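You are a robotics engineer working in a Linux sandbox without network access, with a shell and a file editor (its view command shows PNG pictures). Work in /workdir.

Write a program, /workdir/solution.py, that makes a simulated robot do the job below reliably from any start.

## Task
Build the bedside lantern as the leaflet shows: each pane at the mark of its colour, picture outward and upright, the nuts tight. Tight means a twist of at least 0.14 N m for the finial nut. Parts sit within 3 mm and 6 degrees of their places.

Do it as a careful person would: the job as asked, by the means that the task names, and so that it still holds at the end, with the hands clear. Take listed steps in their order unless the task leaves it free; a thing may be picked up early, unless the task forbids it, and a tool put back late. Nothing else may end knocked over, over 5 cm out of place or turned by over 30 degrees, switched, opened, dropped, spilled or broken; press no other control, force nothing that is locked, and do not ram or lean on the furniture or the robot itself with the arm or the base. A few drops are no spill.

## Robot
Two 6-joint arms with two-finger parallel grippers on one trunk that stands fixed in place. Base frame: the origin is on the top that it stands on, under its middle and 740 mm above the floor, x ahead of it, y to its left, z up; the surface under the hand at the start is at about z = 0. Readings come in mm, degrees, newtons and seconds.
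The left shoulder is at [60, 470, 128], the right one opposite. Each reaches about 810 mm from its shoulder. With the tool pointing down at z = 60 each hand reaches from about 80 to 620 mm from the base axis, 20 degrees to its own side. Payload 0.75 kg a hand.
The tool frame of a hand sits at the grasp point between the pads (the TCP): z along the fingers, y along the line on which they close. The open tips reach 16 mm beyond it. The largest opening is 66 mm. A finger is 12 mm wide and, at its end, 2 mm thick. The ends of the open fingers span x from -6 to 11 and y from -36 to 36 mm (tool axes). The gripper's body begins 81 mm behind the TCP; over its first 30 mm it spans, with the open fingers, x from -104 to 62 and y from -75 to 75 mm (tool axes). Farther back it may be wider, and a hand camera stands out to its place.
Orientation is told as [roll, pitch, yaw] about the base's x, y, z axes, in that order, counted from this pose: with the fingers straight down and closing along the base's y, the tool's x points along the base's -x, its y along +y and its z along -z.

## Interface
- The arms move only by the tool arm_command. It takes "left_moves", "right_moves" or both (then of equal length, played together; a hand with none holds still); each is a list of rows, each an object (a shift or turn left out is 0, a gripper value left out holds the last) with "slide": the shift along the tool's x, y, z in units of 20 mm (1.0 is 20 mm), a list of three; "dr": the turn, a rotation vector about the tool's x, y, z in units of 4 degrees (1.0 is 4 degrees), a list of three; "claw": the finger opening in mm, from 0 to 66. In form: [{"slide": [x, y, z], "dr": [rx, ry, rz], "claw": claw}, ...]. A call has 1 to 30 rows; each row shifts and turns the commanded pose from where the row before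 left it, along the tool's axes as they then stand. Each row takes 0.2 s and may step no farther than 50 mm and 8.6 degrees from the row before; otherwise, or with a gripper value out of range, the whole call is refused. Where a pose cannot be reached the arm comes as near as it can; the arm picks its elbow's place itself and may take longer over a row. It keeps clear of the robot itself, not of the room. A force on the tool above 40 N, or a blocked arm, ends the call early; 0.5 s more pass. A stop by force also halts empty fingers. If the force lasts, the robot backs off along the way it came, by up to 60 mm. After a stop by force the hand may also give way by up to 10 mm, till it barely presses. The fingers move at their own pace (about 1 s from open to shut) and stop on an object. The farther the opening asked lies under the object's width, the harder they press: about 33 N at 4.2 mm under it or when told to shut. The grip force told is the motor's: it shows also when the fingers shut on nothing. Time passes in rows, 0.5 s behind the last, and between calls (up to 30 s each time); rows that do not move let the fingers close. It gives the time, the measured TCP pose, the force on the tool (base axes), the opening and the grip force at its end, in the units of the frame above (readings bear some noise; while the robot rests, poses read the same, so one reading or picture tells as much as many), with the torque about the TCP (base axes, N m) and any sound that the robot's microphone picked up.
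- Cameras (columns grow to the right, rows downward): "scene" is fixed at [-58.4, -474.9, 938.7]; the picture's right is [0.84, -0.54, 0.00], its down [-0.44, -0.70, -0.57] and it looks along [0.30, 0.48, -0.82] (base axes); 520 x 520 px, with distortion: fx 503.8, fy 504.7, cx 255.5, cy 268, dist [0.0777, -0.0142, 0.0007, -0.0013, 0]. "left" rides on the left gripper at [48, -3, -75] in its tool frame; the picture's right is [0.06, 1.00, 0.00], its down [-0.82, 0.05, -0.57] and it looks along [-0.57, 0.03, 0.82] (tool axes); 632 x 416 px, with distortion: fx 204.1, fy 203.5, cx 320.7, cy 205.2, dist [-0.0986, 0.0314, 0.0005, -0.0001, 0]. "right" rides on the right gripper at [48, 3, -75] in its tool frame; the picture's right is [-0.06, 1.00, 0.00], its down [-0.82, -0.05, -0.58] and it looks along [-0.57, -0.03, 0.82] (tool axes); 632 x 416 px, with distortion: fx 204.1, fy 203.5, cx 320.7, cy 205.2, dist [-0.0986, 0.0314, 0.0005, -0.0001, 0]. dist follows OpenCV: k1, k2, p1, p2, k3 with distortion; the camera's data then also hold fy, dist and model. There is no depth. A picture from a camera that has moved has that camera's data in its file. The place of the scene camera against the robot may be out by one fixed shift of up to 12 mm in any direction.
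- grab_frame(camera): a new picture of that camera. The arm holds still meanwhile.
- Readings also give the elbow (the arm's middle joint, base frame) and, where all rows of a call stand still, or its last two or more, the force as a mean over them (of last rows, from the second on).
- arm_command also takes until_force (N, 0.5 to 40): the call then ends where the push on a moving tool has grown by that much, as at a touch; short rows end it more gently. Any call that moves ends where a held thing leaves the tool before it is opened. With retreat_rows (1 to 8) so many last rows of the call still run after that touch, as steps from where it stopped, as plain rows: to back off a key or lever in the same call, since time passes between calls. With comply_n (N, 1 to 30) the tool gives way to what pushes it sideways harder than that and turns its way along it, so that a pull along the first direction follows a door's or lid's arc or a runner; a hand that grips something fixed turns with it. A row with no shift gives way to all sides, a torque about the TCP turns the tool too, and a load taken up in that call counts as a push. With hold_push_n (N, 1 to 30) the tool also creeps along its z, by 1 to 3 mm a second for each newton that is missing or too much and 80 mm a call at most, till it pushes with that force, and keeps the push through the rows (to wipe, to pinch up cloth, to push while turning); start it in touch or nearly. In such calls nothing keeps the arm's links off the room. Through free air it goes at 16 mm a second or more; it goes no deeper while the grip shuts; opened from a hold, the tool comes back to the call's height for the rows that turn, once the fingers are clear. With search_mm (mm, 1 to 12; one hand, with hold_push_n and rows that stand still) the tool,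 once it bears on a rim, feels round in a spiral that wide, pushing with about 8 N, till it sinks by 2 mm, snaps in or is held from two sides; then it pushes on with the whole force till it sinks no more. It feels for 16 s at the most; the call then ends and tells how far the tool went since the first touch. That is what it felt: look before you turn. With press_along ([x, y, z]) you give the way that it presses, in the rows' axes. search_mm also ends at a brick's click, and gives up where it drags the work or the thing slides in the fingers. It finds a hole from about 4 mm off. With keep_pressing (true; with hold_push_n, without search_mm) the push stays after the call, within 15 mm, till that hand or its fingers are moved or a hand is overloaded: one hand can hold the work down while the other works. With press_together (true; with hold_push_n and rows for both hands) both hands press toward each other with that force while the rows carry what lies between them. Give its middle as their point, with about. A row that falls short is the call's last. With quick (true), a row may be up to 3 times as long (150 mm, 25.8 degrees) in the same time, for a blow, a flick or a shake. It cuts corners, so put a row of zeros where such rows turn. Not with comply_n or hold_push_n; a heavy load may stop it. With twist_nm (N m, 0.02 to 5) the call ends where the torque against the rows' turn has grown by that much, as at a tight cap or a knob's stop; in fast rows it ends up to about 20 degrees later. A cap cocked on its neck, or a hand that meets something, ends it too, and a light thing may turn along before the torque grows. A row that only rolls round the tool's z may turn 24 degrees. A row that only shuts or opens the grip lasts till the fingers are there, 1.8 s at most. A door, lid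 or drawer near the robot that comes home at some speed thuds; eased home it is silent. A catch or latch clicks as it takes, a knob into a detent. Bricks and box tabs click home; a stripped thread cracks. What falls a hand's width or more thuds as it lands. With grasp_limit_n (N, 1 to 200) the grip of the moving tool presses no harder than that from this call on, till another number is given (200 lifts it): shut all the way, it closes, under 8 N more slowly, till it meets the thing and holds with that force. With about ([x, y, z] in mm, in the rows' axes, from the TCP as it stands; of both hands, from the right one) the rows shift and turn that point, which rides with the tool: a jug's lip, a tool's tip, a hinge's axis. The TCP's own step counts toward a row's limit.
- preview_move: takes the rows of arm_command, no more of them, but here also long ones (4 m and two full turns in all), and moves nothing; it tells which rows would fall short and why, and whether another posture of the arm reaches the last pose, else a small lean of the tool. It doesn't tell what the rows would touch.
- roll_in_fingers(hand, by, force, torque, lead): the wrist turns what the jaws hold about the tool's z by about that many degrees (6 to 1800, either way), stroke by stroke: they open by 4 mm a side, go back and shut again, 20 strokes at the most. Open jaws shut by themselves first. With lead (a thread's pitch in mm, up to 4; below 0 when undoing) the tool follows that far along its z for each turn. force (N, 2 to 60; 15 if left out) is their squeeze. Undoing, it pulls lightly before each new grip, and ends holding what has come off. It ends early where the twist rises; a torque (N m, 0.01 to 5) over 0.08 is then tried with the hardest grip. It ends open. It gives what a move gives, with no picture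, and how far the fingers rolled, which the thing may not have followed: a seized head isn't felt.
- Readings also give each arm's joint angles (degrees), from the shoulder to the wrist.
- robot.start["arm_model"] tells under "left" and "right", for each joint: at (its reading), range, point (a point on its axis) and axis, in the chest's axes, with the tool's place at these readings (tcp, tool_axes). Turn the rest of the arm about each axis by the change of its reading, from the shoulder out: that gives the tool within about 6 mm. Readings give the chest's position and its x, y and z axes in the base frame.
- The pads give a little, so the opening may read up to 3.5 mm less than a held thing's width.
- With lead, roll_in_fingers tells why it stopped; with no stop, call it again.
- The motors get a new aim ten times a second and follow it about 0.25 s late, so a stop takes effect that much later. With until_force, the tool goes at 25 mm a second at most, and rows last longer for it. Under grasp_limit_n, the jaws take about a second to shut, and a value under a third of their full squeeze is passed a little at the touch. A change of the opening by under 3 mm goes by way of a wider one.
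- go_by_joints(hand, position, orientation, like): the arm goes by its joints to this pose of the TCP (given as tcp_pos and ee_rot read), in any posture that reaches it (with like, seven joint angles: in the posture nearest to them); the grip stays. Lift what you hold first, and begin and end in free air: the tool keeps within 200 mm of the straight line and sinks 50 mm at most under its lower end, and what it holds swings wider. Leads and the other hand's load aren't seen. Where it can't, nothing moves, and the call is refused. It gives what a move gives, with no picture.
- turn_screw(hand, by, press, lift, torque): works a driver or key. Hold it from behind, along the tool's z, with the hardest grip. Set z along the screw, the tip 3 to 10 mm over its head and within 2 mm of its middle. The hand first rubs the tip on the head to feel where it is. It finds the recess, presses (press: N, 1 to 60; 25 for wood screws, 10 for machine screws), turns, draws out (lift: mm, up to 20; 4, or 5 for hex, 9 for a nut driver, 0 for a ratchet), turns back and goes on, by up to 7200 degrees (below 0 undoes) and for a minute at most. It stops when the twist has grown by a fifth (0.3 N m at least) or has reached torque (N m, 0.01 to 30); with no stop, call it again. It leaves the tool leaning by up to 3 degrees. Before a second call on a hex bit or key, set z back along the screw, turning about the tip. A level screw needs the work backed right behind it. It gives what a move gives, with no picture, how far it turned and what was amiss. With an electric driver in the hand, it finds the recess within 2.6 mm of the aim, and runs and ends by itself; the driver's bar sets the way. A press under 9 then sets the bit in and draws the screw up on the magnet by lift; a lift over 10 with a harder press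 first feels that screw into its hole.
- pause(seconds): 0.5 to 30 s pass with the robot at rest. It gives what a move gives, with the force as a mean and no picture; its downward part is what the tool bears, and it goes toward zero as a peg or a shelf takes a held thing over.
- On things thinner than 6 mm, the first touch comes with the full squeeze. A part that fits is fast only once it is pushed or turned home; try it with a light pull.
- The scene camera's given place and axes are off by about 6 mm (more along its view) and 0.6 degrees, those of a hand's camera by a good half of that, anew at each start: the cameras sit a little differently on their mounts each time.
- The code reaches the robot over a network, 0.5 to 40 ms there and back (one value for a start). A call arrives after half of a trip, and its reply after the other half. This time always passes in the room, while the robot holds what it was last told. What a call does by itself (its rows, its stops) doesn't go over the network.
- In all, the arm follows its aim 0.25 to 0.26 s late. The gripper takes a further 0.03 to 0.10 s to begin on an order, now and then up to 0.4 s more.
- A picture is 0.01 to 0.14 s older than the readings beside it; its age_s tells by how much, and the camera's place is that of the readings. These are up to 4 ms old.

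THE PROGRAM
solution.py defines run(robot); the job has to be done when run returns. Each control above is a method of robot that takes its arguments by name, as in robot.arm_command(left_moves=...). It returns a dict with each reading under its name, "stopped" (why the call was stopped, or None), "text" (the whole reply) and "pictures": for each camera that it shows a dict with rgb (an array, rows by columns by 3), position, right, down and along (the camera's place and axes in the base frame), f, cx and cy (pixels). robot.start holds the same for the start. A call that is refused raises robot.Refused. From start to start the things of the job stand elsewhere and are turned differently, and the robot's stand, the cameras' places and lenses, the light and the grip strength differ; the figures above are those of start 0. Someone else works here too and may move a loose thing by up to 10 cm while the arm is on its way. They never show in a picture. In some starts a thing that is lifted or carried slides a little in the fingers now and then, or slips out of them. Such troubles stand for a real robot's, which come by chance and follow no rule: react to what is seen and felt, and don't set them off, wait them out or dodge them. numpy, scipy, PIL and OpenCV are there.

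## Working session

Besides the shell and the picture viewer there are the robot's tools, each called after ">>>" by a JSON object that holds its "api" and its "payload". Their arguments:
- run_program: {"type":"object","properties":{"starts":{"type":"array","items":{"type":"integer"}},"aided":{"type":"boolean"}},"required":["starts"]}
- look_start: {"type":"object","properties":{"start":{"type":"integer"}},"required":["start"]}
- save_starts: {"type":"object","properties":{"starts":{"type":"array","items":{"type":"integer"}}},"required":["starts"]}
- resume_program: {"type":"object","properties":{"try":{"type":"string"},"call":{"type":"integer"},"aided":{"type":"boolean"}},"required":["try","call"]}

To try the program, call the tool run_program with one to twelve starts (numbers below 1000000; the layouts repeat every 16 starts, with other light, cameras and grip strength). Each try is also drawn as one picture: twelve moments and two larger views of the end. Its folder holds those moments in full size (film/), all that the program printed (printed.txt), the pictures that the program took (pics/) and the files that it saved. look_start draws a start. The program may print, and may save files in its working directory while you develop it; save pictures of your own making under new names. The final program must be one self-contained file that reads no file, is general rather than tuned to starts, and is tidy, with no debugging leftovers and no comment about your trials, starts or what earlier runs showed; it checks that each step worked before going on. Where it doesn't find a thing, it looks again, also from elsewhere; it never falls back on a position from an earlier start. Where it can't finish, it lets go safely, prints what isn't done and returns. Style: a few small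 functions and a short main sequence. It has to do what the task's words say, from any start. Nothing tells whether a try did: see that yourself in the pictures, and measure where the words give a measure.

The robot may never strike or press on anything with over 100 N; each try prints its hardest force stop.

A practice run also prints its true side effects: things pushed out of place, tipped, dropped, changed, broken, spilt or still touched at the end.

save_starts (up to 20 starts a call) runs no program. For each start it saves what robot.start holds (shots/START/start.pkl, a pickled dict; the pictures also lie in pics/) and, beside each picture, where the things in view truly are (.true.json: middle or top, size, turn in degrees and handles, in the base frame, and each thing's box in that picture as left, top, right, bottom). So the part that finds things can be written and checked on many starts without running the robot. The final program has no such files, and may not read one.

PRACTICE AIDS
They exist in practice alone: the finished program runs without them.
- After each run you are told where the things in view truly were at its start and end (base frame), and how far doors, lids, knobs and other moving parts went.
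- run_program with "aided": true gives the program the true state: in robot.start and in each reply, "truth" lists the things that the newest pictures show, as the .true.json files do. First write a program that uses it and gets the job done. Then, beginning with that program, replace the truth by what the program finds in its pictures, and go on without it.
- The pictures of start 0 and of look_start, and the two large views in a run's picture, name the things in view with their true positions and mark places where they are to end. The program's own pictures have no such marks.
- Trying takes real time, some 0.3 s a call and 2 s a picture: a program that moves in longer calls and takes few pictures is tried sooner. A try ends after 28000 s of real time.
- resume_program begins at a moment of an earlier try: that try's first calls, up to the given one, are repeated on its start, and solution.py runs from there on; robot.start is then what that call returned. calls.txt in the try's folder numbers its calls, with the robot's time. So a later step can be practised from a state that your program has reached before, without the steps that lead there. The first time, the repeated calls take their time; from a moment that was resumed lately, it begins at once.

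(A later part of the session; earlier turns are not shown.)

>>> {"api": "run_program", "payload": {"starts": [145,146,147,148,151,152,154,156,157,158,159,161], "aided": true}}

```text
start 145: the program ran to its end; ended at 1845 s after 1621 calls; force stops 0; side effects: none; picture: runs/052_start145/film.png
truly, at the start (base frame, mm): lantern base middle [325.0, 200.0, 86.0], turned -90.0 degrees; battery candle middle [315.0, -246.0, 29.0], turned 33.0 degrees; corner post middle [225.0, 340.0, 69.0], turned -90.0 degrees; corner post middle [225.0, 406.0, 69.0], turned -90.0 degrees; corner post middle [225.0, 472.0, 69.0], turned -90.0 degrees; corner post middle [225.0, 538.0, 69.0], turned -90.0 degrees; lantern pane middle [443.0, 505.0, 67.0], turned -90.0 degrees; lantern pane middle [323.0, 370.0, 67.0], turned -90.0 degrees; lantern pane middle [323.0, 505.0, 67.0], turned -90.0 degrees; lantern pane middle [443.0, 370.0, 67.0], turned -90.0 degrees; top frame middle [410.0, -5.0, 25.0], turned -90.0 degrees; lantern roof middle [103.0, 168.0, 22.0], turned -52.0 degrees; finial nut middle [301.0, 30.0, 21.0], turned 74.0 degrees; finial nut middle [353.0, -135.0, 21.0], turned 90.0 degrees; finial nut middle [408.0, -117.0, 21.0], turned 10.0 degrees; finial nut middle [542.0, -50.0, 8.0], turned -76.0 degrees
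truly, at the end (base frame, mm): lantern base middle [264.0, 181.0, 86.0], turned -94.0 degrees; corner post middle [314.0, 123.0, 87.0], turned -94.0 degrees; corner post middle [205.0, 131.0, 87.0], turned -94.0 degrees; corner post middle [212.0, 240.0, 87.0], turned 175.0 degrees; lantern pane middle [260.0, 127.0, 89.0], turned -4.0 degrees; top frame middle [264.0, 182.0, 151.0], turned 176.0 degrees; lantern roof middle [264.0, 182.0, 170.0], turned -4.0 degrees; finial nut middle [315.0, 123.0, 167.0], turned -78.0 degrees; finial nut middle [205.0, 130.0, 167.0], turned -54.0 degrees; finial nut middle [322.0, 232.0, 167.0], turned 88.0 degrees; finial nut middle [212.0, 240.0, 167.0], turned 42.0 degrees; lantern project board middle [345.0, 201.0, 11.0], turned -90.0 degrees
The lantern is built.

start 146: the program ran to its end; ended at 1790 s after 1587 calls; force stops 0; side effects: none; picture: runs/052_start146/film.png
truly, at the start (base frame, mm): lantern base middle [261.0, 15.0, 86.0], turned -180.0 degrees; battery candle middle [130.0, -212.0, 19.0], turned -87.0 degrees; corner post middle [225.0, 190.0, 69.0], turned -90.0 degrees; corner post middle [225.0, 256.0, 69.0], turned -90.0 degrees; corner post middle [225.0, 322.0, 69.0], turned -90.0 degrees; corner post middle [225.0, 388.0, 69.0], turned -90.0 degrees; lantern pane middle [443.0, 355.0, 67.0], turned -90.0 degrees; lantern pane middle [325.0, 220.0, 67.0], turned -90.0 degrees; lantern pane middle [323.0, 355.0, 67.0], turned -90.0 degrees; lantern pane middle [443.0, 220.0, 67.0], turned -90.0 degrees; top frame middle [410.0, -155.0, 25.0], turned -90.0 degrees; lantern roof middle [399.0, -357.0, 28.0], turned -93.0 degrees; finial nut middle [229.0, -255.0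, 21.0], turned -77.0 degrees; finial nut middle [297.0, -249.0, 21.0], turned -168.0 degrees; finial nut middle [411.0, -285.0, 21.0], turned 90.0 degrees; finial nut middle [469.0, -285.0, 21.0], turned 90.0 degrees
truly, at the end (base frame, mm): lantern base middle [266.0, -6.0, 86.0], turned 171.0 degrees; corner post middle [311.0, -70.0, 87.0], turned 170.0 degrees; corner post middle [203.0, -52.0, 87.0], turned 171.0 degrees; corner post middle [329.0, 40.0, 87.0], turned -99.0 degrees; corner post middle [220.0, 57.0, 87.0], turned -99.0 degrees; lantern pane middle [274.0, 49.0, 89.0], turned 171.0 degrees; lantern pane middle [211.0, 2.0, 89.0], turned -99.0 degrees; lantern pane middle [257.0, -61.0, 89.0], turned -9.0 degrees; top frame middle [266.0, -7.0, 151.0], turned 171.0 degrees; lantern roof middle [266.0, -6.0, 170.0], turned -9.0 degrees; finial nut middle [312.0, -69.0, 167.0], turned 100.0 degrees; finial nut middle [329.0, 39.0, 167.0], turned -124.0 degrees; finial nut middle [203.0, -52.0, 167.0], turned -68.0 degrees; finial nut middle [220.0, 56.0, 167.0], turned -81.0 degrees; orange t-shirt middle [410.0, 574.0, 22.0], its own corners (two of the hem, then the upper outer ends) [[386.0, 624.0, 3.0], [416.0, 569.0, 2.0], [348.0, 541.0, 1.0], [525.0, 617.0, 2.0]], the middle of its top edge [445.0, 528.0, 2.0], 22% lying open
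The lantern is built.

start 147: the program ran to its end; ended at 1863 s after 1733 calls; force stops 0; side effects: none; picture: runs/052_start147/film.png
truly, at the start (base frame, mm): lantern base middle [325.0, 0.0, 86.0], turned -90.0 degrees; battery candle middle [89.0, 22.0, 29.0], turned 42.0 degrees; corner post middle [225.0, 140.0, 69.0], turned -90.0 degrees; corner post middle [225.0, 206.0, 69.0], turned -90.0 degrees; corner post middle [225.0, 272.0, 69.0], turned -90.0 degrees; corner post middle [225.0, 338.0, 69.0], turned -90.0 degrees; lantern pane middle [443.0, 305.0, 67.0], turned -90.0 degrees; lantern pane middle [323.0, 170.0, 67.0], turned -90.0 degrees; lantern pane middle [323.0, 305.0, 67.0], turned -90.0 degrees; lantern pane middle [443.0, 170.0, 67.0], turned -90.0 degrees; top frame middle [410.0, -205.0, 25.0], turned -90.0 degrees; lantern roof middle [526.0, -431.0, 22.0], turned -60.0 degrees; finial nut middle [301.0, -251.0, 21.0], turned -34.0 degrees; finial nut middle [329.0, -373.0, 21.0], turned 90.0 degrees; finial nut middle [411.0, -335.0, 21.0], turned 90.0 degrees; finial nut middle [535.0, -275.0, 12.0], turned -44.0 degrees
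truly, at the end (base frame, mm): lantern base middle [249.0, 13.0, 86.0], turned -91.0 degrees; corner post middle [303.0, -43.0, 87.0], turned 0.0 degrees; corner post middle [194.0, -42.0, 87.0], turned 179.0 degrees; corner post middle [195.0, 69.0, 87.0], turned -93.0 degrees; lantern pane middle [195.0, 14.0, 89.0], turned -90.0 degrees; lantern pane middle [248.0, -43.0, 89.0], turned 0.0 degrees; top frame middle [249.0, 14.0, 151.0], turned 180.0 degrees; lantern roof middle [250.0, 14.0, 170.0], turned 0.0 degrees; finial nut middle [305.0, 67.0, 167.0], turned -10.0 degrees; finial nut middle [303.0, -43.0, 167.0], turned -96.0 degrees; finial nut middle [193.0, -41.0, 167.0], turned -62.0 degrees; finial nut middle [195.0, 69.0, 167.0], turned 169.0 degrees; orange t-shirt middle [410.0, 524.0, 22.0], its own corners (two of the hem, then the upper outer ends) [[386.0, 574.0, 3.0], [416.0, 519.0, 2.0], [348.0, 491.0, 1.0], [525.0, 567.0, 2.0]], the middle of its top edge [445.0, 478.0, 2.0], 22% lying open; teal shorts middle [163.0, 705.0, 18.0], its own corners (two of the hem, then the upper outer ends) [[108.0, 714.0, 1.0], [204.0, 721.0, 1.0], [278.0, 713.0, 2.0], [208.0, 679.0, 1.0]], the middle of its top edge [282.0, 652.0, 6.0], 41% lying open
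The lantern is built.

start 148: the program ran to its end; ended at 1945 s after 1746 calls; force stops 0; side effects: none; picture: runs/052_start148/film.png
truly, at the start (base frame, mm): lantern base middle [325.0, 0.0, 86.0], turned -90.0 degrees; battery candle middle [133.0, 72.0, 19.0], turned -96.0 degrees; corner post middle [225.0, 140.0, 69.0], turned -90.0 degrees; corner post middle [225.0, 206.0, 69.0], turned -90.0 degrees; corner post middle [225.0, 272.0, 69.0], turned -90.0 degrees; corner post middle [225.0, 338.0, 69.0], turned -90.0 degrees; lantern pane middle [443.0, 305.0, 67.0], turned -90.0 degrees; lantern pane middle [323.0, 170.0, 67.0], turned -90.0 degrees; lantern pane middle [323.0, 305.0, 67.0], turned -90.0 degrees; lantern pane middle [443.0, 170.0, 67.0], turned -90.0 degrees; top frame middle [410.0, -205.0, 25.0], turned -90.0 degrees; lantern roof middle [147.0, -217.0, 27.0], turned -177.0 degrees; finial nut middle [203.0, -369.0, 21.0], turned -92.0 degrees; finial nut middle [325.0, -311.0, 21.0], turned -91.0 degrees; finial nut middle [391.0, -382.0, 21.0], turned -77.0 degrees; finial nut middle [499.0, -416.0, 8.0], turned -44.0 degrees
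truly, at the end (base frame, mm): lantern base middle [244.0, 0.0, 86.0], turned -93.0 degrees; corner post middle [296.0, -58.0, 87.0], turned -94.0 degrees; corner post middle [187.0, -52.0, 87.0], turned 177.0 degrees; corner post middle [193.0, 58.0, 87.0], turned -96.0 degrees; lantern pane middle [190.0, 2.0, 89.0], turned -93.0 degrees; lantern pane middle [241.0, -56.0, 89.0], turned -3.0 degrees; top frame middle [245.0, 0.0, 151.0], turned 177.0 degrees; lantern roof middle [246.0, 0.0, 170.0], turned 87.0 degrees; finial nut middle [296.0, -58.0, 167.0], turned 67.0 degrees; finial nut middle [302.0, 52.0, 167.0], turned -70.0 degrees; finial nut middle [186.0, -52.0, 167.0], turned 113.0 degrees; finial nut middle [193.0, 58.0, 167.0], turned 30.0 degrees; orange t-shirt middle [410.0, 523.0, 22.0], its own corners (two of the hem, then the upper outer ends) [[387.0, 573.0, 3.0], [416.0, 519.0, 2.0], [348.0, 491.0, 1.0], [525.0, 567.0, 2.0]], the middle of its top edge [445.0, 478.0, 2.0], 22% lying open; teal shorts middle [164.0, 705.0, 18.0], its own corners (two of the hem, then the upper outer ends) [[108.0, 714.0, 1.0], [205.0, 721.0, 1.0], [278.0, 713.0, 2.0], [208.0, 679.0, 1.0]], the middle of its top edge [282.0, 652.0, 6.0], 41% lying open
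The lantern is built.

start 151: the program ran to its end; ended at 1785 s after 1568 calls; force stops 0; side effects: none; picture: runs/052_start151/film.png
truly, at the start (base frame, mm): lantern base middle [244.0, -11.0, 86.0], turned -78.0 degrees; battery candle middle [305.0, -451.0, 29.0], turned -153.0 degrees; corner post middle [125.0, 140.0, 69.0], turned -90.0 degrees; corner post middle [125.0, 206.0, 69.0], turned -90.0 degrees; corner post middle [125.0, 272.0, 69.0], turned -90.0 degrees; corner post middle [125.0, 338.0, 69.0], turned -90.0 degrees; lantern pane middle [343.0, 305.0, 67.0], turned -90.0 degrees; lantern pane middle [225.0, 170.0, 67.0], turned -90.0 degrees; lantern pane middle [223.0, 305.0, 67.0], turned -90.0 degrees; lantern pane middle [343.0, 170.0, 67.0], turned -90.0 degrees; top frame middle [310.0, -205.0, 25.0], turned -90.0 degrees; lantern roof middle [18.0, -128.0, 22.0], turned -159.0 degrees; finial nut middle [149.0, -351.0, 21.0], turned 11.0 degrees; finial nut middle [254.0, -372.0, 21.0], turned -67.0 degrees; finial nut middle [311.0, -335.0, 21.0], turned 90.0 degrees; finial nut middle [506.0, -262.0, 12.0], turned 16.0 degrees
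truly, at the end (base frame, mm): lantern base middle [218.0, 10.0, 86.0], turned -87.0 degrees; corner post middle [275.0, -42.0, 87.0], turned -177.0 degrees; corner post middle [166.0, -48.0, 87.0], turned -177.0 degrees; corner post middle [160.0, 63.0, 87.0], turned -178.0 degrees; lantern pane middle [163.0, 8.0, 89.0], turned -87.0 degrees; lantern pane middle [220.0, -45.0, 89.0], turned 3.0 degrees; top frame middle [217.0, 10.0, 151.0], turned -177.0 degrees; lantern roof middle [218.0, 9.0, 170.0], turned -177.0 degrees; finial nut middle [275.0, -42.0, 167.0], turned 88.0 degrees; finial nut middle [165.0, -48.0, 167.0], turned 114.0 degrees; finial nut middle [270.0, 68.0, 167.0], turned 105.0 degrees; finial nut middle [160.0, 62.0, 167.0], turned -149.0 degrees; orange t-shirt middle [310.0, 523.0, 22.0], its own corners (two of the hem, then the upper outer ends) [[287.0, 573.0, 3.0], [316.0, 519.0, 2.0], [248.0, 491.0, 1.0], [425.0, 567.0, 2.0]], the middle of its top edge [345.0, 478.0, 2.0], 22% lying open
The lantern is built.

start 152: the program ran to its end; ended at 1705 s after 1531 calls; force stops 0; side effects: none; picture: runs/052_start152/film.png
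truly, at the start (base frame, mm): lantern base middle [352.0, 33.0, 86.0], turned 101.0 degrees; battery candle middle [204.0, -30.0, 38.0], turned 103.0 degrees; corner post middle [225.0, 190.0, 69.0], turned -90.0 degrees; corner post middle [225.0, 256.0, 69.0], turned -90.0 degrees; corner post middle [225.0, 322.0, 69.0], turned -90.0 degrees; corner post middle [225.0, 388.0, 69.0], turned -90.0 degrees; lantern pane middle [443.0, 355.0, 67.0], turned -90.0 degrees; lantern pane middle [325.0, 220.0, 67.0], turned -90.0 degrees; lantern pane middle [323.0, 355.0, 67.0], turned -90.0 degrees; lantern pane middle [443.0, 220.0, 67.0], turned -90.0 degrees; top frame middle [410.0, -155.0, 25.0], turned -90.0 degrees; lantern roof middle [221.0, -413.0, 22.0], turned -89.0 degrees; finial nut middle [241.0, -288.0, 21.0], turned -134.0 degrees; finial nut middle [314.0, -293.0, 21.0], turned 140.0 degrees; finial nut middle [413.0, -316.0, 21.0], turned 48.0 degrees; finial nut middle [491.0, -327.0, 21.0], turned 33.0 degrees
truly, at the end (base frame, mm): lantern base middle [265.0, 4.0, 86.0], turned 97.0 degrees; corner post middle [326.0, -44.0, 87.0], turned -173.0 degrees; corner post middle [217.0, -58.0, 87.0], turned -173.0 degrees; corner post middle [203.0, 52.0, 87.0], turned 97.0 degrees; lantern pane middle [210.0, -3.0, 89.0], turned -83.0 degrees; lantern pane middle [271.0, -51.0, 89.0], turned 7.0 degrees; top frame middle [265.0, 5.0, 151.0], turned -173.0 degrees; lantern roof middle [265.0, 5.0, 170.0], turned -173.0 degrees; finial nut middle [326.0, -44.0, 167.0], turned 51.0 degrees; finial nut middle [313.0, 66.0, 167.0], turned 176.0 degrees; finial nut middle [217.0, -57.0, 167.0], turned -127.0 degrees; finial nut middle [203.0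, 52.0, 167.0], turned -137.0 degrees; orange t-shirt middle [410.0, 574.0, 22.0], its own corners (two of the hem, then the upper outer ends) [[386.0, 624.0, 3.0], [416.0, 569.0, 2.0], [348.0, 541.0, 1.0], [525.0, 617.0, 2.0]], the middle of its top edge [445.0, 528.0, 2.0], 22% lying open
The lantern is built.

start 154: the program ran to its end; ended at 240 s after 214 calls; force stops 0; side effects: none; picture: runs/052_start154/film.png
truly, at the start (base frame, mm): lantern base middle [381.0, -13.0, 86.0], turned 72.0 degrees; battery candle middle [154.0, -48.0, 33.0], turned 116.0 degrees; corner post middle [225.0, 140.0, 69.0], turned -90.0 degrees; corner post middle [225.0, 206.0, 69.0], turned -90.0 degrees; corner post middle [225.0, 272.0, 69.0], turned -90.0 degrees; corner post middle [225.0, 338.0, 69.0], turned -90.0 degrees; lantern pane middle [443.0, 305.0, 67.0], turned -90.0 degrees; lantern pane middle [325.0, 170.0, 67.0], turned -90.0 degrees; lantern pane middle [323.0, 305.0, 67.0], turned -90.0 degrees; lantern pane middle [443.0, 170.0, 67.0], turned -90.0 degrees; top frame middle [410.0, -205.0, 25.0], turned -90.0 degrees; lantern roof middle [205.0, -317.0, 31.0], turned 150.0 degrees; finial nut middle [335.0, -331.0, 21.0], turned 67.0 degrees; finial nut middle [379.0, -380.0, 21.0], turned -180.0 degrees; finial nut middle [482.0, -336.0, 21.0], turned 45.0 degrees; finial nut middle [498.0, -384.0, 21.0], turned -85.0 degrees
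truly, at the end (base frame, mm): lantern base middle [378.0, -15.0, 86.0], turned 72.0 degrees; battery candle middle [379.0, -14.0, 56.0], turned 81.0 degrees; corner post middle [414.0, -84.0, 87.0], turned -108.0 degrees; corner post middle [225.0, 206.0, 69.0], turned -90.0 degrees; corner post middle [225.0, 272.0, 69.0], turned -90.0 degrees; corner post middle [225.0, 338.0, 69.0], turned -90.0 degrees; lantern pane middle [442.0, 305.0, 67.0], turned -90.0 degrees; lantern pane middle [325.0, 170.0, 67.0], turned -90.0 degrees; lantern pane middle [323.0, 305.0, 67.0], turned -90.0 degrees; lantern pane middle [443.0, 170.0, 67.0], turned -90.0 degrees; top frame middle [410.0, -205.0, 25.0], turned -90.0 degrees; lantern roof middle [205.0, -317.0, 31.0], turned 150.0 degrees; finial nut middle [335.0, -331.0, 21.0], turned 67.0 degrees; finial nut middle [379.0, -380.0, 21.0], turned -180.0 degrees; finial nut middle [482.0, -336.0, 21.0], turned 45.0 degrees; finial nut middle [498.0, -384.0, 21.0], turned -85.0 degrees
Stopped: no arm can bring the post to its place. Not done: posts, panes, top frame, nuts, roof.

start 156: the program ran to its end; ended at 1864 s after 1691 calls; force stops 0; side effects: none; picture: runs/052_start156/film.png
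truly, at the start (base frame, mm): lantern base middle [225.0, 0.0, 86.0], turned -90.0 degrees; battery candle middle [28.0, 65.0, 19.0], turned 92.0 degrees; corner post middle [125.0, 140.0, 69.0], turned -90.0 degrees; corner post middle [125.0, 206.0, 69.0], turned -90.0 degrees; corner post middle [125.0, 272.0, 69.0], turned -90.0 degrees; corner post middle [125.0, 338.0, 69.0], turned -90.0 degrees; lantern pane middle [343.0, 305.0, 67.0], turned -90.0 degrees; lantern pane middle [223.0, 170.0, 67.0], turned -90.0 degrees; lantern pane middle [223.0, 305.0, 67.0], turned -90.0 degrees; lantern pane middle [343.0, 170.0, 67.0], turned -90.0 degrees; top frame middle [310.0, -205.0, 25.0], turned -90.0 degrees; lantern roof middle [512.0, -374.0, 22.0], turned 154.0 degrees; finial nut middle [192.0, -375.0, 21.0], turned 10.0 degrees; finial nut middle [259.0, -314.0, 21.0], turned -45.0 degrees; finial nut middle [353.0, -340.0, 21.0], turned 169.0 degrees; finial nut middle [437.0, -286.0, 12.0], turned -140.0 degrees
truly, at the end (base frame, mm): lantern base middle [221.0, 29.0, 86.0], turned -96.0 degrees; corner post middle [269.0, -32.0, 87.0], turned 173.0 degrees; corner post middle [160.0, -20.0, 87.0], turned 174.0 degrees; corner post middle [172.0, 90.0, 87.0], turned 173.0 degrees; lantern pane middle [166.0, 35.0, 89.0], turned -96.0 degrees; lantern pane middle [214.0, -26.0, 89.0], turned -6.0 degrees; top frame middle [221.0, 30.0, 151.0], turned 174.0 degrees; lantern roof middle [221.0, 30.0, 170.0], turned -96.0 degrees; finial nut middle [269.0, -32.0, 167.0], turned 117.0 degrees; finial nut middle [281.0, 78.0, 167.0], turned -42.0 degrees; finial nut middle [160.0, -20.0, 167.0], turned 3.0 degrees; finial nut middle [172.0, 89.0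, 167.0], turned 72.0 degrees; orange t-shirt middle [310.0, 523.0, 22.0], its own corners (two of the hem, then the upper outer ends) [[287.0, 573.0, 3.0], [316.0, 519.0, 2.0], [248.0, 491.0, 1.0], [425.0, 567.0, 2.0]], the middle of its top edge [345.0, 478.0, 2.0], 22% lying open
The lantern is built.

start 157: the program ran to its end; ended at 1777 s after 1567 calls; force stops 0; side effects: none; picture: runs/052_start157/film.png
truly, at the start (base frame, mm): lantern base middle [173.0, -7.0, 84.0], turned 69.0 degrees; battery candle middle [411.0, -52.0, 38.0], turned -98.0 degrees; corner post middle [225.0, 140.0, 69.0], turned -90.0 degrees; corner post middle [225.0, 206.0, 69.0], turned -90.0 degrees; corner post middle [225.0, 272.0, 69.0], turned -90.0 degrees; corner post middle [225.0, 338.0, 69.0], turned -90.0 degrees; lantern pane middle [443.0, 305.0, 67.0], turned -90.0 degrees; lantern pane middle [325.0, 170.0, 67.0], turned -90.0 degrees; lantern pane middle [323.0, 305.0, 67.0], turned -90.0 degrees; lantern pane middle [443.0, 170.0, 67.0], turned -90.0 degrees; top frame middle [410.0, -205.0, 25.0], turned -90.0 degrees; lantern roof middle [271.0, -422.0, 27.0], turned -94.0 degrees; finial nut middle [295.0, -288.0, 21.0], turned 106.0 degrees; finial nut middle [379.0, -365.0, 21.0], turned -84.0 degrees; finial nut middle [542.0, -278.0, 8.0], turned -36.0 degrees; finial nut middle [596.0, -282.0, 12.0], turned 84.0 degrees
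truly, at the end (base frame, mm): lantern base middle [224.0, 5.0, 85.0], turned 88.0 degrees; corner post middle [277.0, -52.0, 87.0], turned -92.0 degrees; corner post middle [168.0, -48.0, 85.0], turned 178.0 degrees; corner post middle [171.0, 62.0, 85.0], turned 177.0 degrees; lantern pane middle [169.0, 7.0, 86.0], turned -92.0 degrees; lantern pane middle [222.0, -51.0, 87.0], turned -2.0 degrees; top frame middle [223.0, 6.0, 150.0], turned 178.0 degrees; lantern roof middle [223.0, 5.0, 169.0], turned 178.0 degrees; finial nut middle [276.0, -52.0, 167.0], turned -58.0 degrees; finial nut middle [166.0, -48.0, 165.0], turned 124.0 degrees; finial nut middle [279.0, 58.0, 167.0], turned -75.0 degrees; finial nut middle [170.0, 62.0, 165.0], turned 0.0 degrees; orange t-shirt middle [410.0, 523.0, 22.0], its own corners (two of the hem, then the upper outer ends) [[387.0, 573.0, 3.0], [416.0, 519.0, 2.0], [348.0, 491.0, 1.0], [525.0, 567.0, 2.0]], the middle of its top edge [445.0, 478.0, 2.0], 22% lying open; teal shorts middle [164.0, 705.0, 18.0], its own corners (two of the hem, then the upper outer ends) [[108.0, 714.0, 1.0], [205.0, 721.0, 1.0], [278.0, 713.0, 2.0], [208.0, 679.0, 1.0]], the middle of its top edge [282.0, 652.0, 6.0], 41% lying open
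The lantern is built.

start 158: the program ran to its end; ended at 1748 s after 1595 calls; force stops 0; side effects: none; picture: runs/052_start158/film.png
truly, at the start (base frame, mm): lantern base middle [202.0, 0.0, 86.0], turned 153.0 degrees; battery candle middle [483.0, 54.0, 38.0], turned -8.0 degrees; corner post middle [225.0, 140.0, 69.0], turned -90.0 degrees; corner post middle [225.0, 206.0, 69.0], turned -90.0 degrees; corner post middle [225.0, 272.0, 69.0], turned -90.0 degrees; corner post middle [225.0, 338.0, 69.0], turned -90.0 degrees; lantern pane middle [443.0, 305.0, 67.0], turned -90.0 degrees; lantern pane middle [325.0, 170.0, 67.0], turned -90.0 degrees; lantern pane middle [323.0, 305.0, 67.0], turned -90.0 degrees; lantern pane middle [443.0, 170.0, 67.0], turned -90.0 degrees; top frame middle [410.0, -205.0, 25.0], turned -90.0 degrees; lantern roof middle [182.0, -294.0, 31.0], turned 101.0 degrees; finial nut middle [273.0, -303.0, 21.0], turned -149.0 degrees; finial nut middle [375.0, -370.0, 21.0], turned 171.0 degrees; finial nut middle [424.0, -327.0, 21.0], turned 110.0 degrees; finial nut middle [460.0, -384.0, 21.0], turned -178.0 degrees
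truly, at the end (base frame, mm): lantern base middle [248.0, -61.0, 86.0], turned 158.0 degrees; corner post middle [279.0, -133.0, 87.0], turned -113.0 degrees; corner post middle [176.0, -92.0, 87.0], turned -112.0 degrees; corner post middle [320.0, -30.0, 87.0], turned 68.0 degrees; corner post middle [218.0, 11.0, 87.0], turned 157.0 degrees; lantern pane middle [270.0, -10.0, 89.0], turned 158.0 degrees; lantern pane middle [198.0, -40.0, 89.0], turned -112.0 degrees; lantern pane middle [229.0, -112.0, 89.0], turned -22.0 degrees; top frame middle [249.0, -62.0, 151.0], turned 158.0 degrees; lantern roof middle [249.0, -62.0, 170.0], turned 68.0 degrees; finial nut middle [320.0, -31.0, 167.0], turned 46.0 degrees; finial nut middle [279.0, -133.0, 167.0], turned -4.0 degrees; finial nut middle [218.0, 10.0, 167.0], turned -65.0 degrees; finial nut middle [177.0, -92.0, 167.0], turned 22.0 degrees; orange t-shirt middle [410.0, 524.0, 22.0], its own corners (two of the hem, then the upper outer ends) [[386.0, 574.0, 3.0], [416.0, 519.0, 2.0], [348.0, 491.0, 1.0], [525.0, 567.0, 2.0]], the middle of its top edge [445.0, 478.0, 2.0], 22% lying open; teal shorts middle [163.0, 705.0, 18.0], its own corners (two of the hem, then the upper outer ends) [[108.0, 714.0, 1.0], [204.0, 721.0, 1.0], [278.0, 713.0, 2.0], [208.0, 679.0, 1.0]], the middle of its top edge [282.0, 652.0, 6.0], 41% lying open
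The lantern is built.

start 159: the program ran to its end; ended at 1669 s after 1511 calls; force stops 0; side effects: none; picture: runs/052_start159/film.png
truly, at the start (base frame, mm): lantern base middle [194.0, 8.0, 85.0], turned -65.0 degrees; battery candle middle [364.0, -2.0, 38.0], turned 96.0 degrees; corner post middle [225.0, 140.0, 69.0], turned -90.0 degrees; corner post middle [225.0, 206.0, 69.0], turned -90.0 degrees; corner post middle [225.0, 272.0, 69.0], turned -90.0 degrees; corner post middle [225.0, 338.0, 69.0], turned -90.0 degrees; lantern pane middle [443.0, 305.0, 67.0], turned -90.0 degrees; lantern pane middle [325.0, 170.0, 67.0], turned -90.0 degrees; lantern pane middle [323.0, 305.0, 67.0], turned -90.0 degrees; lantern pane middle [443.0, 170.0, 67.0], turned -90.0 degrees; top frame middle [410.0, -205.0, 25.0], turned -90.0 degrees; lantern roof middle [420.0, -429.0, 27.0], turned 159.0 degrees; finial nut middle [273.0, -352.0, 21.0], turned 178.0 degrees; finial nut middle [312.0, -389.0, 21.0], turned -42.0 degrees; finial nut middle [384.0, -317.0, 21.0], turned 110.0 degrees; finial nut middle [500.0, -375.0, 21.0], turned 159.0 degrees
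truly, at the end (base frame, mm): lantern base middle [197.0, -24.0, 85.0], turned -77.0 degrees; corner post middle [262.0, -65.0, 88.0], turned -75.0 degrees; corner post middle [155.0, -90.0, 84.0], turned -167.0 degrees; corner post middle [238.0, 42.0, 87.0], turned -167.0 degrees; corner post middle [131.0, 18.0, 84.0], turned -78.0 degrees; lantern pane middle [143.0, -37.0, 86.0], turned -77.0 degrees; lantern pane middle [209.0, -78.0, 88.0], turned 13.0 degrees; lantern pane middle [185.0, 31.0, 87.0], turned -167.0 degrees; top frame middle [195.0, -25.0, 150.0], turned -167.0 degrees; lantern roof middle [195.0, -24.0, 169.0], turned 103.0 degrees; finial nut middle [236.0, 42.0, 167.0], turned -45.0 degrees; finial nut middle [260.0, -65.0, 168.0], turned 159.0 degrees; finial nut middle [129.0, 18.0, 164.0], turned -23.0 degrees; finial nut middle [153.0, -90.0, 164.0], turned 2.0 degrees; orange t-shirt middle [410.0, 524.0, 22.0], its own corners (two of the hem, then the upper outer ends) [[386.0, 574.0, 3.0], [416.0, 519.0, 2.0], [348.0, 491.0, 1.0], [525.0, 567.0, 2.0]], the middle of its top edge [445.0, 478.0, 2.0], 22% lying open; teal shorts middle [163.0, 705.0, 18.0], its own corners (two of the hem, then the upper outer ends) [[108.0, 714.0, 1.0], [204.0, 721.0, 1.0], [278.0, 713.0, 2.0], [208.0, 679.0, 1.0]], the middle of its top edge [282.0, 652.0, 6.0], 41% lying open
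The lantern is built.

start 161: the program ran to its end; ended at 2059 s after 1759 calls; force stops 0; side effects: none; picture: runs/052_start161/film.png
truly, at the start (base frame, mm): lantern base middle [325.0, 200.0, 86.0], turned -90.0 degrees; battery candle middle [315.0, -246.0, 29.0], turned 33.0 degrees; corner post middle [225.0, 340.0, 69.0], turned -90.0 degrees; corner post middle [225.0, 406.0, 69.0], turned -90.0 degrees; corner post middle [225.0, 472.0, 69.0], turned -90.0 degrees; corner post middle [225.0, 538.0, 69.0], turned -90.0 degrees; lantern pane middle [443.0, 505.0, 67.0], turned -90.0 degrees; lantern pane middle [323.0, 370.0, 67.0], turned -90.0 degrees; lantern pane middle [323.0, 505.0, 67.0], turned -90.0 degrees; lantern pane middle [443.0, 370.0, 67.0], turned -90.0 degrees; top frame middle [410.0, -5.0, 25.0], turned -90.0 degrees; lantern roof middle [103.0, 168.0, 22.0], turned -52.0 degrees; finial nut middle [301.0, 30.0, 21.0], turned 74.0 degrees; finial nut middle [353.0, -135.0, 21.0], turned 90.0 degrees; finial nut middle [408.0, -117.0, 21.0], turned 10.0 degrees; finial nut middle [542.0, -50.0, 8.0], turned -76.0 degrees
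truly, at the end (base frame, mm): lantern base middle [262.0, 189.0, 86.0], turned -85.0 degrees; corner post middle [322.0, 139.0, 87.0], turned -85.0 degrees; corner post middle [213.0, 129.0, 87.0], turned -86.0 degrees; corner post middle [203.0, 239.0, 87.0], turned -86.0 degrees; lantern pane middle [207.0, 184.0, 89.0], turned -85.0 degrees; lantern pane middle [267.0, 135.0, 89.0], turned 5.0 degrees; top frame middle [262.0, 189.0, 151.0], turned -175.0 degrees; lantern roof middle [262.0, 189.0, 170.0], turned 5.0 degrees; finial nut middle [322.0, 139.0, 167.0], turned -64.0 degrees; finial nut middle [213.0, 129.0, 167.0], turned 155.0 degrees; finial nut middle [312.0, 249.0, 167.0], turned 96.0 degrees; finial nut middle [203.0, 239.0, 167.0], turned 52.0 degrees; lantern project board middle [344.0, 201.0, 11.0], turned -90.0 degrees
Trying again: the left arm was stopped on its way.
Trying again: the roof is not where it was.
Trying again: the fingers have missed the roof.
The lantern is built.
```

```bash
cd /workdir; grep -v " look\| track" runs/052_start154/log.txt | cut -c1-220 | head -70
```

```text
3   go_by_joints right None clock 2.2
5   go_by_joints left None clock 5.7
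50 STOCK base[379 -13 8] post[222 149 9] post[222 215 9] post[223 282 9] post[222 348 9] yellow pane[322 181 9] green pane[323 316 10] blue pane[446 178 9] red pane[442 314 9] top frame[408 -204 21] roof[204 -320 9] cand
saved s00 at call 50
56 INSPECT candle True [157.7 -48.2 6.6] tilt 16 true[154 -48 33]y116.0t17 d[4 0 -1]
56 PLAN candle [158 -48 7] right lean -0.0 effort [0, 46] to [378 -13 26] last 1.2 s
62   steer 0 moves, left [-1.2 -0.6 -7.8 0.2 -0.1 0.1]
64   steer 1 moves, left [0.3 -0.5 1.1 0.3 -0.3 -0.6]
65 TAKE_HOLD r t 99.0 gap 36.3 [152.9 -47.9 33.4] [-0.4 0.0 -1.1 0.0 0.3 0.0] true[154 -48 33]y116.0t17 d[4 1 -1]
67   along 30.2 at [-0.0 -0.4 29.9] [-0.4 0.1 0.7] F [-0 -0 -6] gap 36.3 
69 CHECK_HOLD r t 101.4 gap 36.3 [152.6 -47.4 63.3] [-0.5 -0.1 -1.0 -0.4 0.5 -0.0] true[153 -48 63]y116.0t17 d[3 0 -1]
71   go_by_joints right None clock 106.0
74   go_by_joints right None clock 106.9
76   go_by_joints right None clock 109.5
77 WATCH l t 112.6 gap 65.9 [275.5 92.6 188.3] [2.8 0.1 28.0 -0.0 -179.5 0.6] true[364 -37 204]y81.0t1 d[-14 -24 111]
81 CHECK_HOLD r t 109.5 gap 36.3 [380.3 -14.3 91.1] [0.2 -0.1 0.3 -0.4 -0.1 -0.0] true[381 -14 89]y81.0t1 d[4 -1 -2]
81 INSERT candle r aside [0.0 0.0 0.0]
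86   steer 0 moves, left [-0.6 -0.7 -0.0 0.0 0.1 0.0]
87   along 7.9 at [-1.2 -0.3 9.6] [0.6 -0.0 -0.0] F [-6 -9 0] gap 36.3 
91   steer 4 moves, left [-0.2 -0.7 -4.4 -0.1 0.5 0.1]
92   along 2.2 at [-0.2 -0.7 5.2] [0.6 0.2 -0.1] F [-5 -8 -1] gap 36.3 
93   steer 1 moves, left [-0.0 -0.2 -0.0 0.3 0.3 0.2]
94   along 2.2 at [-0.1 0.0 1.7] [-0.0 0.3 -0.1] F [-8 -12 -1] gap 36.3 
95   along -1.3 at [0.6 -0.7 1.6] [0.2 0.2 -0.1] F [1 2 5] gap 36.3 
96   along -1.4 at [0.6 -0.7 1.6] [0.1 0.4 0.1] F [-8 -10 2] gap 36.3 
97   along -1.4 at [0.6 -0.7 1.6] [0.1 0.5 -0.0] F [1 2 10] gap 36.3 
98   along -1.4 at [0.6 -0.7 1.6] [-0.2 0.5 0.1] F [-8 -11 8] gap 36.3 
102 CHECK_HOLD r t 129.9 gap 36.3 [381.1 -11.8 57.8] [0.1 0.0 1.0 -0.2 0.2 -0.1] true[382 -12 56]y81.0t1 d[4 -1 -1]
102 INSERTED candle depth 4 at [0.5 -0.8 1.1] [-0.3 0.8 0.1] true[382 -12 56]y81.0t1 d[4 -1 -1]
102 SET_DOWN r t 129.9 gap 36.3 [381.1 -11.8 57.8] [0.1 0.0 1.0 -0.2 0.2 -0.1] true[382 -12 56]y81.0t1 d[4 -1 -1]
SITE [257.9 4.0 8.8] from [377.9 -12.0 8.8 -0.0 0.3 161.9]
110   along 35.1 at [15.3 0.2 36.1] [0.2 0.4 0.4] F [0 1 -4] gap 36.3 
112   go_by_joints right None clock 141.7
115   go_by_joints right None clock 142.7
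117   go_by_joints right None clock 145.4
118 WATCH l t 148.5 gap 65.9 [273.9 90.2 188.0] [3.0 0.1 30.1 -0.0 -179.9 0.3] true[361 -40 210]y81.0t1 d[-15 -25 115]
122 CHECK_HOLD r t 145.4 gap 36.3 [378.2 -16.2 95.0] [-0.2 0.1 1.3 0.0 -0.0 0.0] true[379 -16 93]y81.0t1 d[3 -1 -1]
122 INSERT candle r aside [0.0 0.0 0.0]
127   steer 0 moves, left [0.2 0.5 -0.1 0.2 -0.1 0.0]
128   along 8.9 at [0.3 -0.4 7.2] [0.1 -0.1 0.5] F [-8 -11 -2] gap 36.3 
133   steer 5 moves, left [0.2 0.2 -1.5 -0.2 -0.1 0.3]
134   along 2.7 at [-0.2 -0.8 3.9] [0.2 -0.2 0.2] F [4 4 2] gap 36.3 
135   along 0.9 at [0.1 0.5 0.8] [-0.3 -0.0 -0.0] F [1 1 2] gap 36.3 
136   along -2.2 at [-0.2 -0.1 0.7] [-0.1 -0.2 0.1] F [4 6 6] gap 36.3 
137   along -2.3 at [-0.3 -0.6 0.6] [0.0 -0.2 0.1] F [2 3 8] gap 36.3 
138   along -2.4 at [-0.3 -0.7 0.5] [0.0 -0.2 0.1] F [2 3 11] gap 36.3 
142 CHECK_HOLD r t 163.4 gap 36.3 [378.0 -14.0 58.0] [-0.3 0.1 1.6 0.1 0.0 -0.1] true[379 -14 56]y81.0t0 d[4 -1 -0]
142 INSERTED candle depth 4 at [-0.4 -0.5 0.4] [-0.1 -0.1 -0.1] true[379 -14 56]y81.0t0 d[4 -1 -0]
142 SET_DOWN r t 163.4 gap 36.3 [378.0 -14.0 58.0] [-0.3 0.1 1.6 0.1 0.0 -0.1] true[379 -14 56]y81.0t0 d[4 -1 -0]
142 SLIDE_BASE r t 163.4 gap 36.3 [378.0 -14.0 58.0] [-0.3 0.1 1.6 0.1 0.0 -0.1] true[379 -14 56]y81.0t0 d[4 -1 -0]
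146 RELEASE r t 169.1 gap 54.2 [377.7 -14.6 125.9] [0.0 0.0 18.0 0.0 0.0 180.0] true[379 -14 56]y81.0t0 d[4 -0 -0]
146 DONE candle t 148.5 cpu 22 base [375.0 -13.7 9.0 -0.1 0.2 162.0]
saved s01 at call 146
146 PLAN post [221 149 9] right lean -40.0 effort [0, 0] to [410 -83 27] last 0.2 s
148   go_by_joints right None clock 173.2
150   go_by_joints right None clock 178.6
155   steer 0 moves, left [-6.4 -0.9 -7.1 0.1 -0.4 0.1]
157   steer 1 moves, left [2.7 0.3 2.5 -0.3 0.0 0.3]
158 TAKE_HOLD r t 186.4 gap 21.1 [220.9 136.8 99.9] [-2.8 0.0 -2.6 0.0 -0.0 0.0] true[225 140 69]y-90.0t0 d[4 -2 1]
160   along 30.2 at [-0.3 -0.8 28.4] [0.5 0.3 -0.3] F [0 2 -5] gap 21.1 
161   along 51.0 at [-1.3 -1.7 50.9] [0.5 0.3 -0.2] F [1 -0 -4] gap 21.1 
163 CHECK_HOLD r t 189.9 gap 21.1 [220.9 135.1 150.5] [-2.9 0.2 -3.7 0.5 0.2 -0.3] true[225 139 120]y-90.0t1 d[4 -1 0]
165 WATCH l t 198.0 gap 65.9 [413.6 41.1 260.2] [55.0 -0.8 72.2 -0.1 -139.8 -0.8] true[225 139 120]y-90.0t1 d[-185 222 -138]
169 CHECK_HOLD r t 194.3 gap 21.1 [407.9 -87.7 288.7] [-2.8 0.1 -3.5 0.3 0.2 -0.3] true[412 -85 258]y-108.0t0 d[3 -1 0]
169 INSERT post r aside [0.0 0.0 0.0]
174   steer 0 moves, left [-0.4 -0.4 0.1 0.0 -0.0 0.1]
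175   along 141.1 at [-0.4 -1.0 140.6] [-0.3 -0.3 0.4] F [-3 -2 -1] gap 21.1 
177   steer 2 moves, left [0.1 -0.1 -1.7 0.3 0.6 0.2]
178   along 135.9 at [-0.3 -0.4 138.4] [0.1 0.1 -0.0] F [-3 -2 -1] gap 21.1 
184   steer 6 moves, left [0.2 -0.4 -0.8 0.5 0.5 -0.4]
```

```bash
cd /workdir; for r in runs/052_*; do echo $r; grep -h "MISHAP\|STOPPED\|NOTIN\|THREAD False\|SITE\|SLIDE_BASE" $r/log.txt | cut -c1-170; grep -h "TURN" $r/log.txt | awk '$NF>0.0 {printf "%s:%s/%s/%s ", $1,$6,$12,$NF} END{print ""}'; done
```

```text
runs/052_start145
SITE [272.7 171.8 8.7] from [328.7 203.8 8.7 -0.2 -0.1 0.1]
159 SLIDE_BASE l t 185.0 gap 36.0 [275.1 171.0 57.1] [-0.3 0.2 -0.2 0.6 -0.5 0.1] true[269 168 56]y113.0t0 d[-3 -3 -1]
898:5.4/-0.07/0.220 1113:4.9/-0.10/0.193 1317:4.4/-0.11/0.210 1558:4.8/-0.10/0.197 
runs/052_start146
SITE [257.7 10.9 8.6] from [257.7 10.9 8.6 -0.3 0.2 -90.6]
141 SLIDE_BASE r t 192.2 gap 36.2 [257.9 13.9 56.5] [-0.6 -0.2 -0.7 -0.3 -0.6 -0.1] true[261 16 56]y81.0t0 d[3 4 -1]
440 NOTIN green pane depth 116 at [-1.3 -0.1 104.9] [3.9 0.1 -0.1] true[207 12 193]y90.0t4 d[4 2 -1]
1425 NOTIN nut depth 3.3 at [0.1 -0.3 3.9] [-1.2 -1.7 0.2] true[227 61 172]y-73.0t0 d[3 4 -5]
948:3.9/-0.13/0.227 1139:3.7/-0.07/0.197 1299:4.9/-0.12/0.197 1528:2.8/-0.13/0.210 
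runs/052_start147
SITE [238.9 8.5 8.9] from [318.9 0.5 8.9 0.0 -0.1 0.2]
170 SLIDE_BASE l t 201.4 gap 36.4 [245.8 9.3 55.9] [0.0 0.1 -1.7 0.3 -0.1 -0.0] true[249 9 56]y41.0t0 d[6 -0 -2]
683 NOTIN green pane depth 116 at [-0.4 0.3 100.7] [2.5 1.7 -0.4] true[304 7 189]y90.0t2 d[7 -1 -1]
834 NOTIN blue pane depth 116 at [6.0 -3.2 111.1] [-7.2 -0.8 -0.2] true[248 59 199]y180.0t7 d[7 -1 -1]
861 NOTIN blue pane depth 116 at [2.2 -5.3 113.0] [-6.7 -1.4 -0.7] true[244 58 200]y179.0t7 d[6 1 -2]
1134:3.8/-0.17/0.200 1333:3.3/-0.10/0.207 1484:3.7/-0.12/0.203 1674:4.6/-0.07/0.213 
runs/052_start148
SITE [247.6 10.3 8.5] from [327.6 2.3 8.5 -0.0 0.2 0.2]
166 SLIDE_BASE l t 217.5 gap 36.5 [250.3 9.9 54.5] [1.0 0.1 -2.8 0.1 -1.0 -0.6] true[244 8 56]y-156.0t1 d[-2 -2 -1]
779 NOTIN blue pane depth 116 at [0.5 -4.3 116.1] [-0.3 -0.2 0.4] true[245 57 204]y-180.0t1 d[-2 -3 -1]
802 NOTIN blue pane depth 116 at [0.4 -3.7 115.9] [-0.2 -0.1 0.6] true[245 58 204]y-179.0t0 d[-3 -2 -1]
833 NOTIN blue pane depth 116 at [0.8 -5.1 116.1] [-0.2 -0.1 0.4] true[246 57 204]y-180.0t1 d[-2 -2 -2]
1122:4.3/-0.10/0.207 1327:2.6/-0.13/0.203 1483:7.0/-0.12/0.203 1683:3.5/-0.08/0.213 
runs/052_start151
SITE [223.7 5.3 8.6] from [247.7 -10.7 8.6 -0.3 0.2 11.8]
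106 SLIDE_BASE r t 133.8 gap 36.3 [227.7 5.4 54.3] [-0.0 -0.0 -2.8 0.3 -0.8 0.4] true[221 5 56]y-142.0t0 d[-4 0 -1]
927:5.1/-0.13/0.200 1129:3.9/-0.12/0.190 1337:5.3/-0.17/0.210 1506:5.7/-0.13/0.197 
runs/052_start152
SITE [256.9 12.1 8.8] from [352.9 36.1 8.8 -0.0 -0.0 -169.0]
125 SLIDE_BASE l t 153.7 gap 36.4 [256.2 10.3 54.4] [-0.2 -0.0 -2.8 -0.3 0.0 -0.4] true[253 7 56]y-89.0t1 d[-0 -3 -1]
675 NOTIN yellow pane depth 116 at [-0.7 3.2 112.6] [-4.9 -0.8 -0.5] true[239 55 200]y-170.0t5 d[-1 -2 -1]
928:3.6/-0.13/0.220 1113:4.6/-0.10/0.203 1269:2.9/-0.16/0.220 1469:4.7/-0.06/0.173 
runs/052_start154
SITE [257.9 4.0 8.8] from [377.9 -12.0 8.8 -0.0 0.3 161.9]
142 SLIDE_BASE r t 163.4 gap 36.3 [378.0 -14.0 58.0] [-0.3 0.1 1.6 0.1 0.0 -0.1] true[379 -14 56]y81.0t0 d[4 -1 -0]

runs/052_start156
SITE [222.8 7.8 8.6] from [222.8 7.8 8.6 -0.2 0.2 -6.1]
194 SLIDE_BASE r t 264.8 gap 36.3 [226.2 8.2 52.9] [-0.0 -0.1 -3.4 -0.0 -0.1 0.5] true[223 9 56]y-80.0t1 d[-0 1 -0]
1274 NOTIN nut depth 3.3 at [0.3 5.2 3.2] [0.3 -0.1 -0.1] true[172 -30 175]y24.0t1 d[-1 0 -1]
1275 THREAD False rise 8.2 F [-1 -1 11]
998:1.9/-0.16/0.200 1211:7.4/-0.08/0.193 1406:4.6/-0.06/0.203 1624:4.4/-0.29/0.210 
runs/052_start157
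SITE [256.9 3.5 7.5] from [168.9 -4.5 7.5 -4.5 -0.5 159.1]
116 SLIDE_BASE r t 139.9 gap 36.4 [220.8 8.3 53.1] [1.5 -0.2 -3.2 -0.4 0.1 0.8] true[234 6 55]y124.0t0 d[9 -3 -1]
896:5.4/-0.07/0.200 1152:3.0/-0.15/0.223 1310:4.0/-0.10/0.203 1502:4.3/-0.05/0.210 
runs/052_start158
SITE [252.5 -54.4 9.5] from [196.5 1.6 9.5 -0.7 -0.1 -117.1]
178 SLIDE_BASE l t 214.8 gap 36.3 [248.6 -58.4 56.9] [2.0 0.0 -0.7 -0.4 0.0 -0.4] true[254 -57 56]y-53.0t0 d[3 -3 -2]
1036:3.3/-0.02/0.193 1203:6.5/-0.11/0.197 1364:5.1/-0.04/0.203 1528:2.2/-0.12/0.210 
runs/052_start159
SITE [257.0 -14.7 7.8] from [193.0 9.3 7.8 -0.6 -2.5 25.0]
119 SLIDE_BASE r t 144.5 gap 36.7 [230.0 -6.3 53.4] [0.1 -0.1 -3.6 -0.1 -0.3 0.7] true[231 -8 56]y136.0t2 d[4 -1 -1]
541 NOTIN green pane depth 116 at [4.3 -13.2 111.5] [-8.0 -0.2 0.7] true[286 -10 199]y92.0t8 d[5 -2 -1]
933:5.8/-0.08/0.190 1111:3.3/-0.34/0.113 1123:6.5/-0.37/0.197 1281:2.8/-0.07/0.197 1439:6.0/-0.10/0.163 1450:5.5/-0.13/0.200 
runs/052_start161
SITE [272.0 171.6 8.9] from [328.0 203.6 8.9 -0.2 -0.1 0.2]
158 SLIDE_BASE l t 185.3 gap 36.3 [274.1 172.7 55.1] [0.0 0.0 -2.3 -0.0 -0.5 0.2] true[269 169 56]y102.0t0 d[-2 -4 -1]
637 NOTIN blue pane depth 116 at [7.2 -3.2 112.4] [-5.4 -0.6 -0.2] true[270 219 201]y-180.0t5 d[-2 -3 0]
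1638 STOPPED left stopped in row 8 (left hand): the held thing left the tool; the commanded pose is now the measured one
1638 MISHAP in set_down the left arm was stopped on its way
1663 MISHAP in take_hold the roof is not where it was
1687 MISHAP in take_hold the fingers have missed the roof
940:3.6/-0.06/0.190 1160:2.7/-0.06/0.197 1361:3.0/-0.10/0.207 1612:3.3/-0.07/0.213 
```

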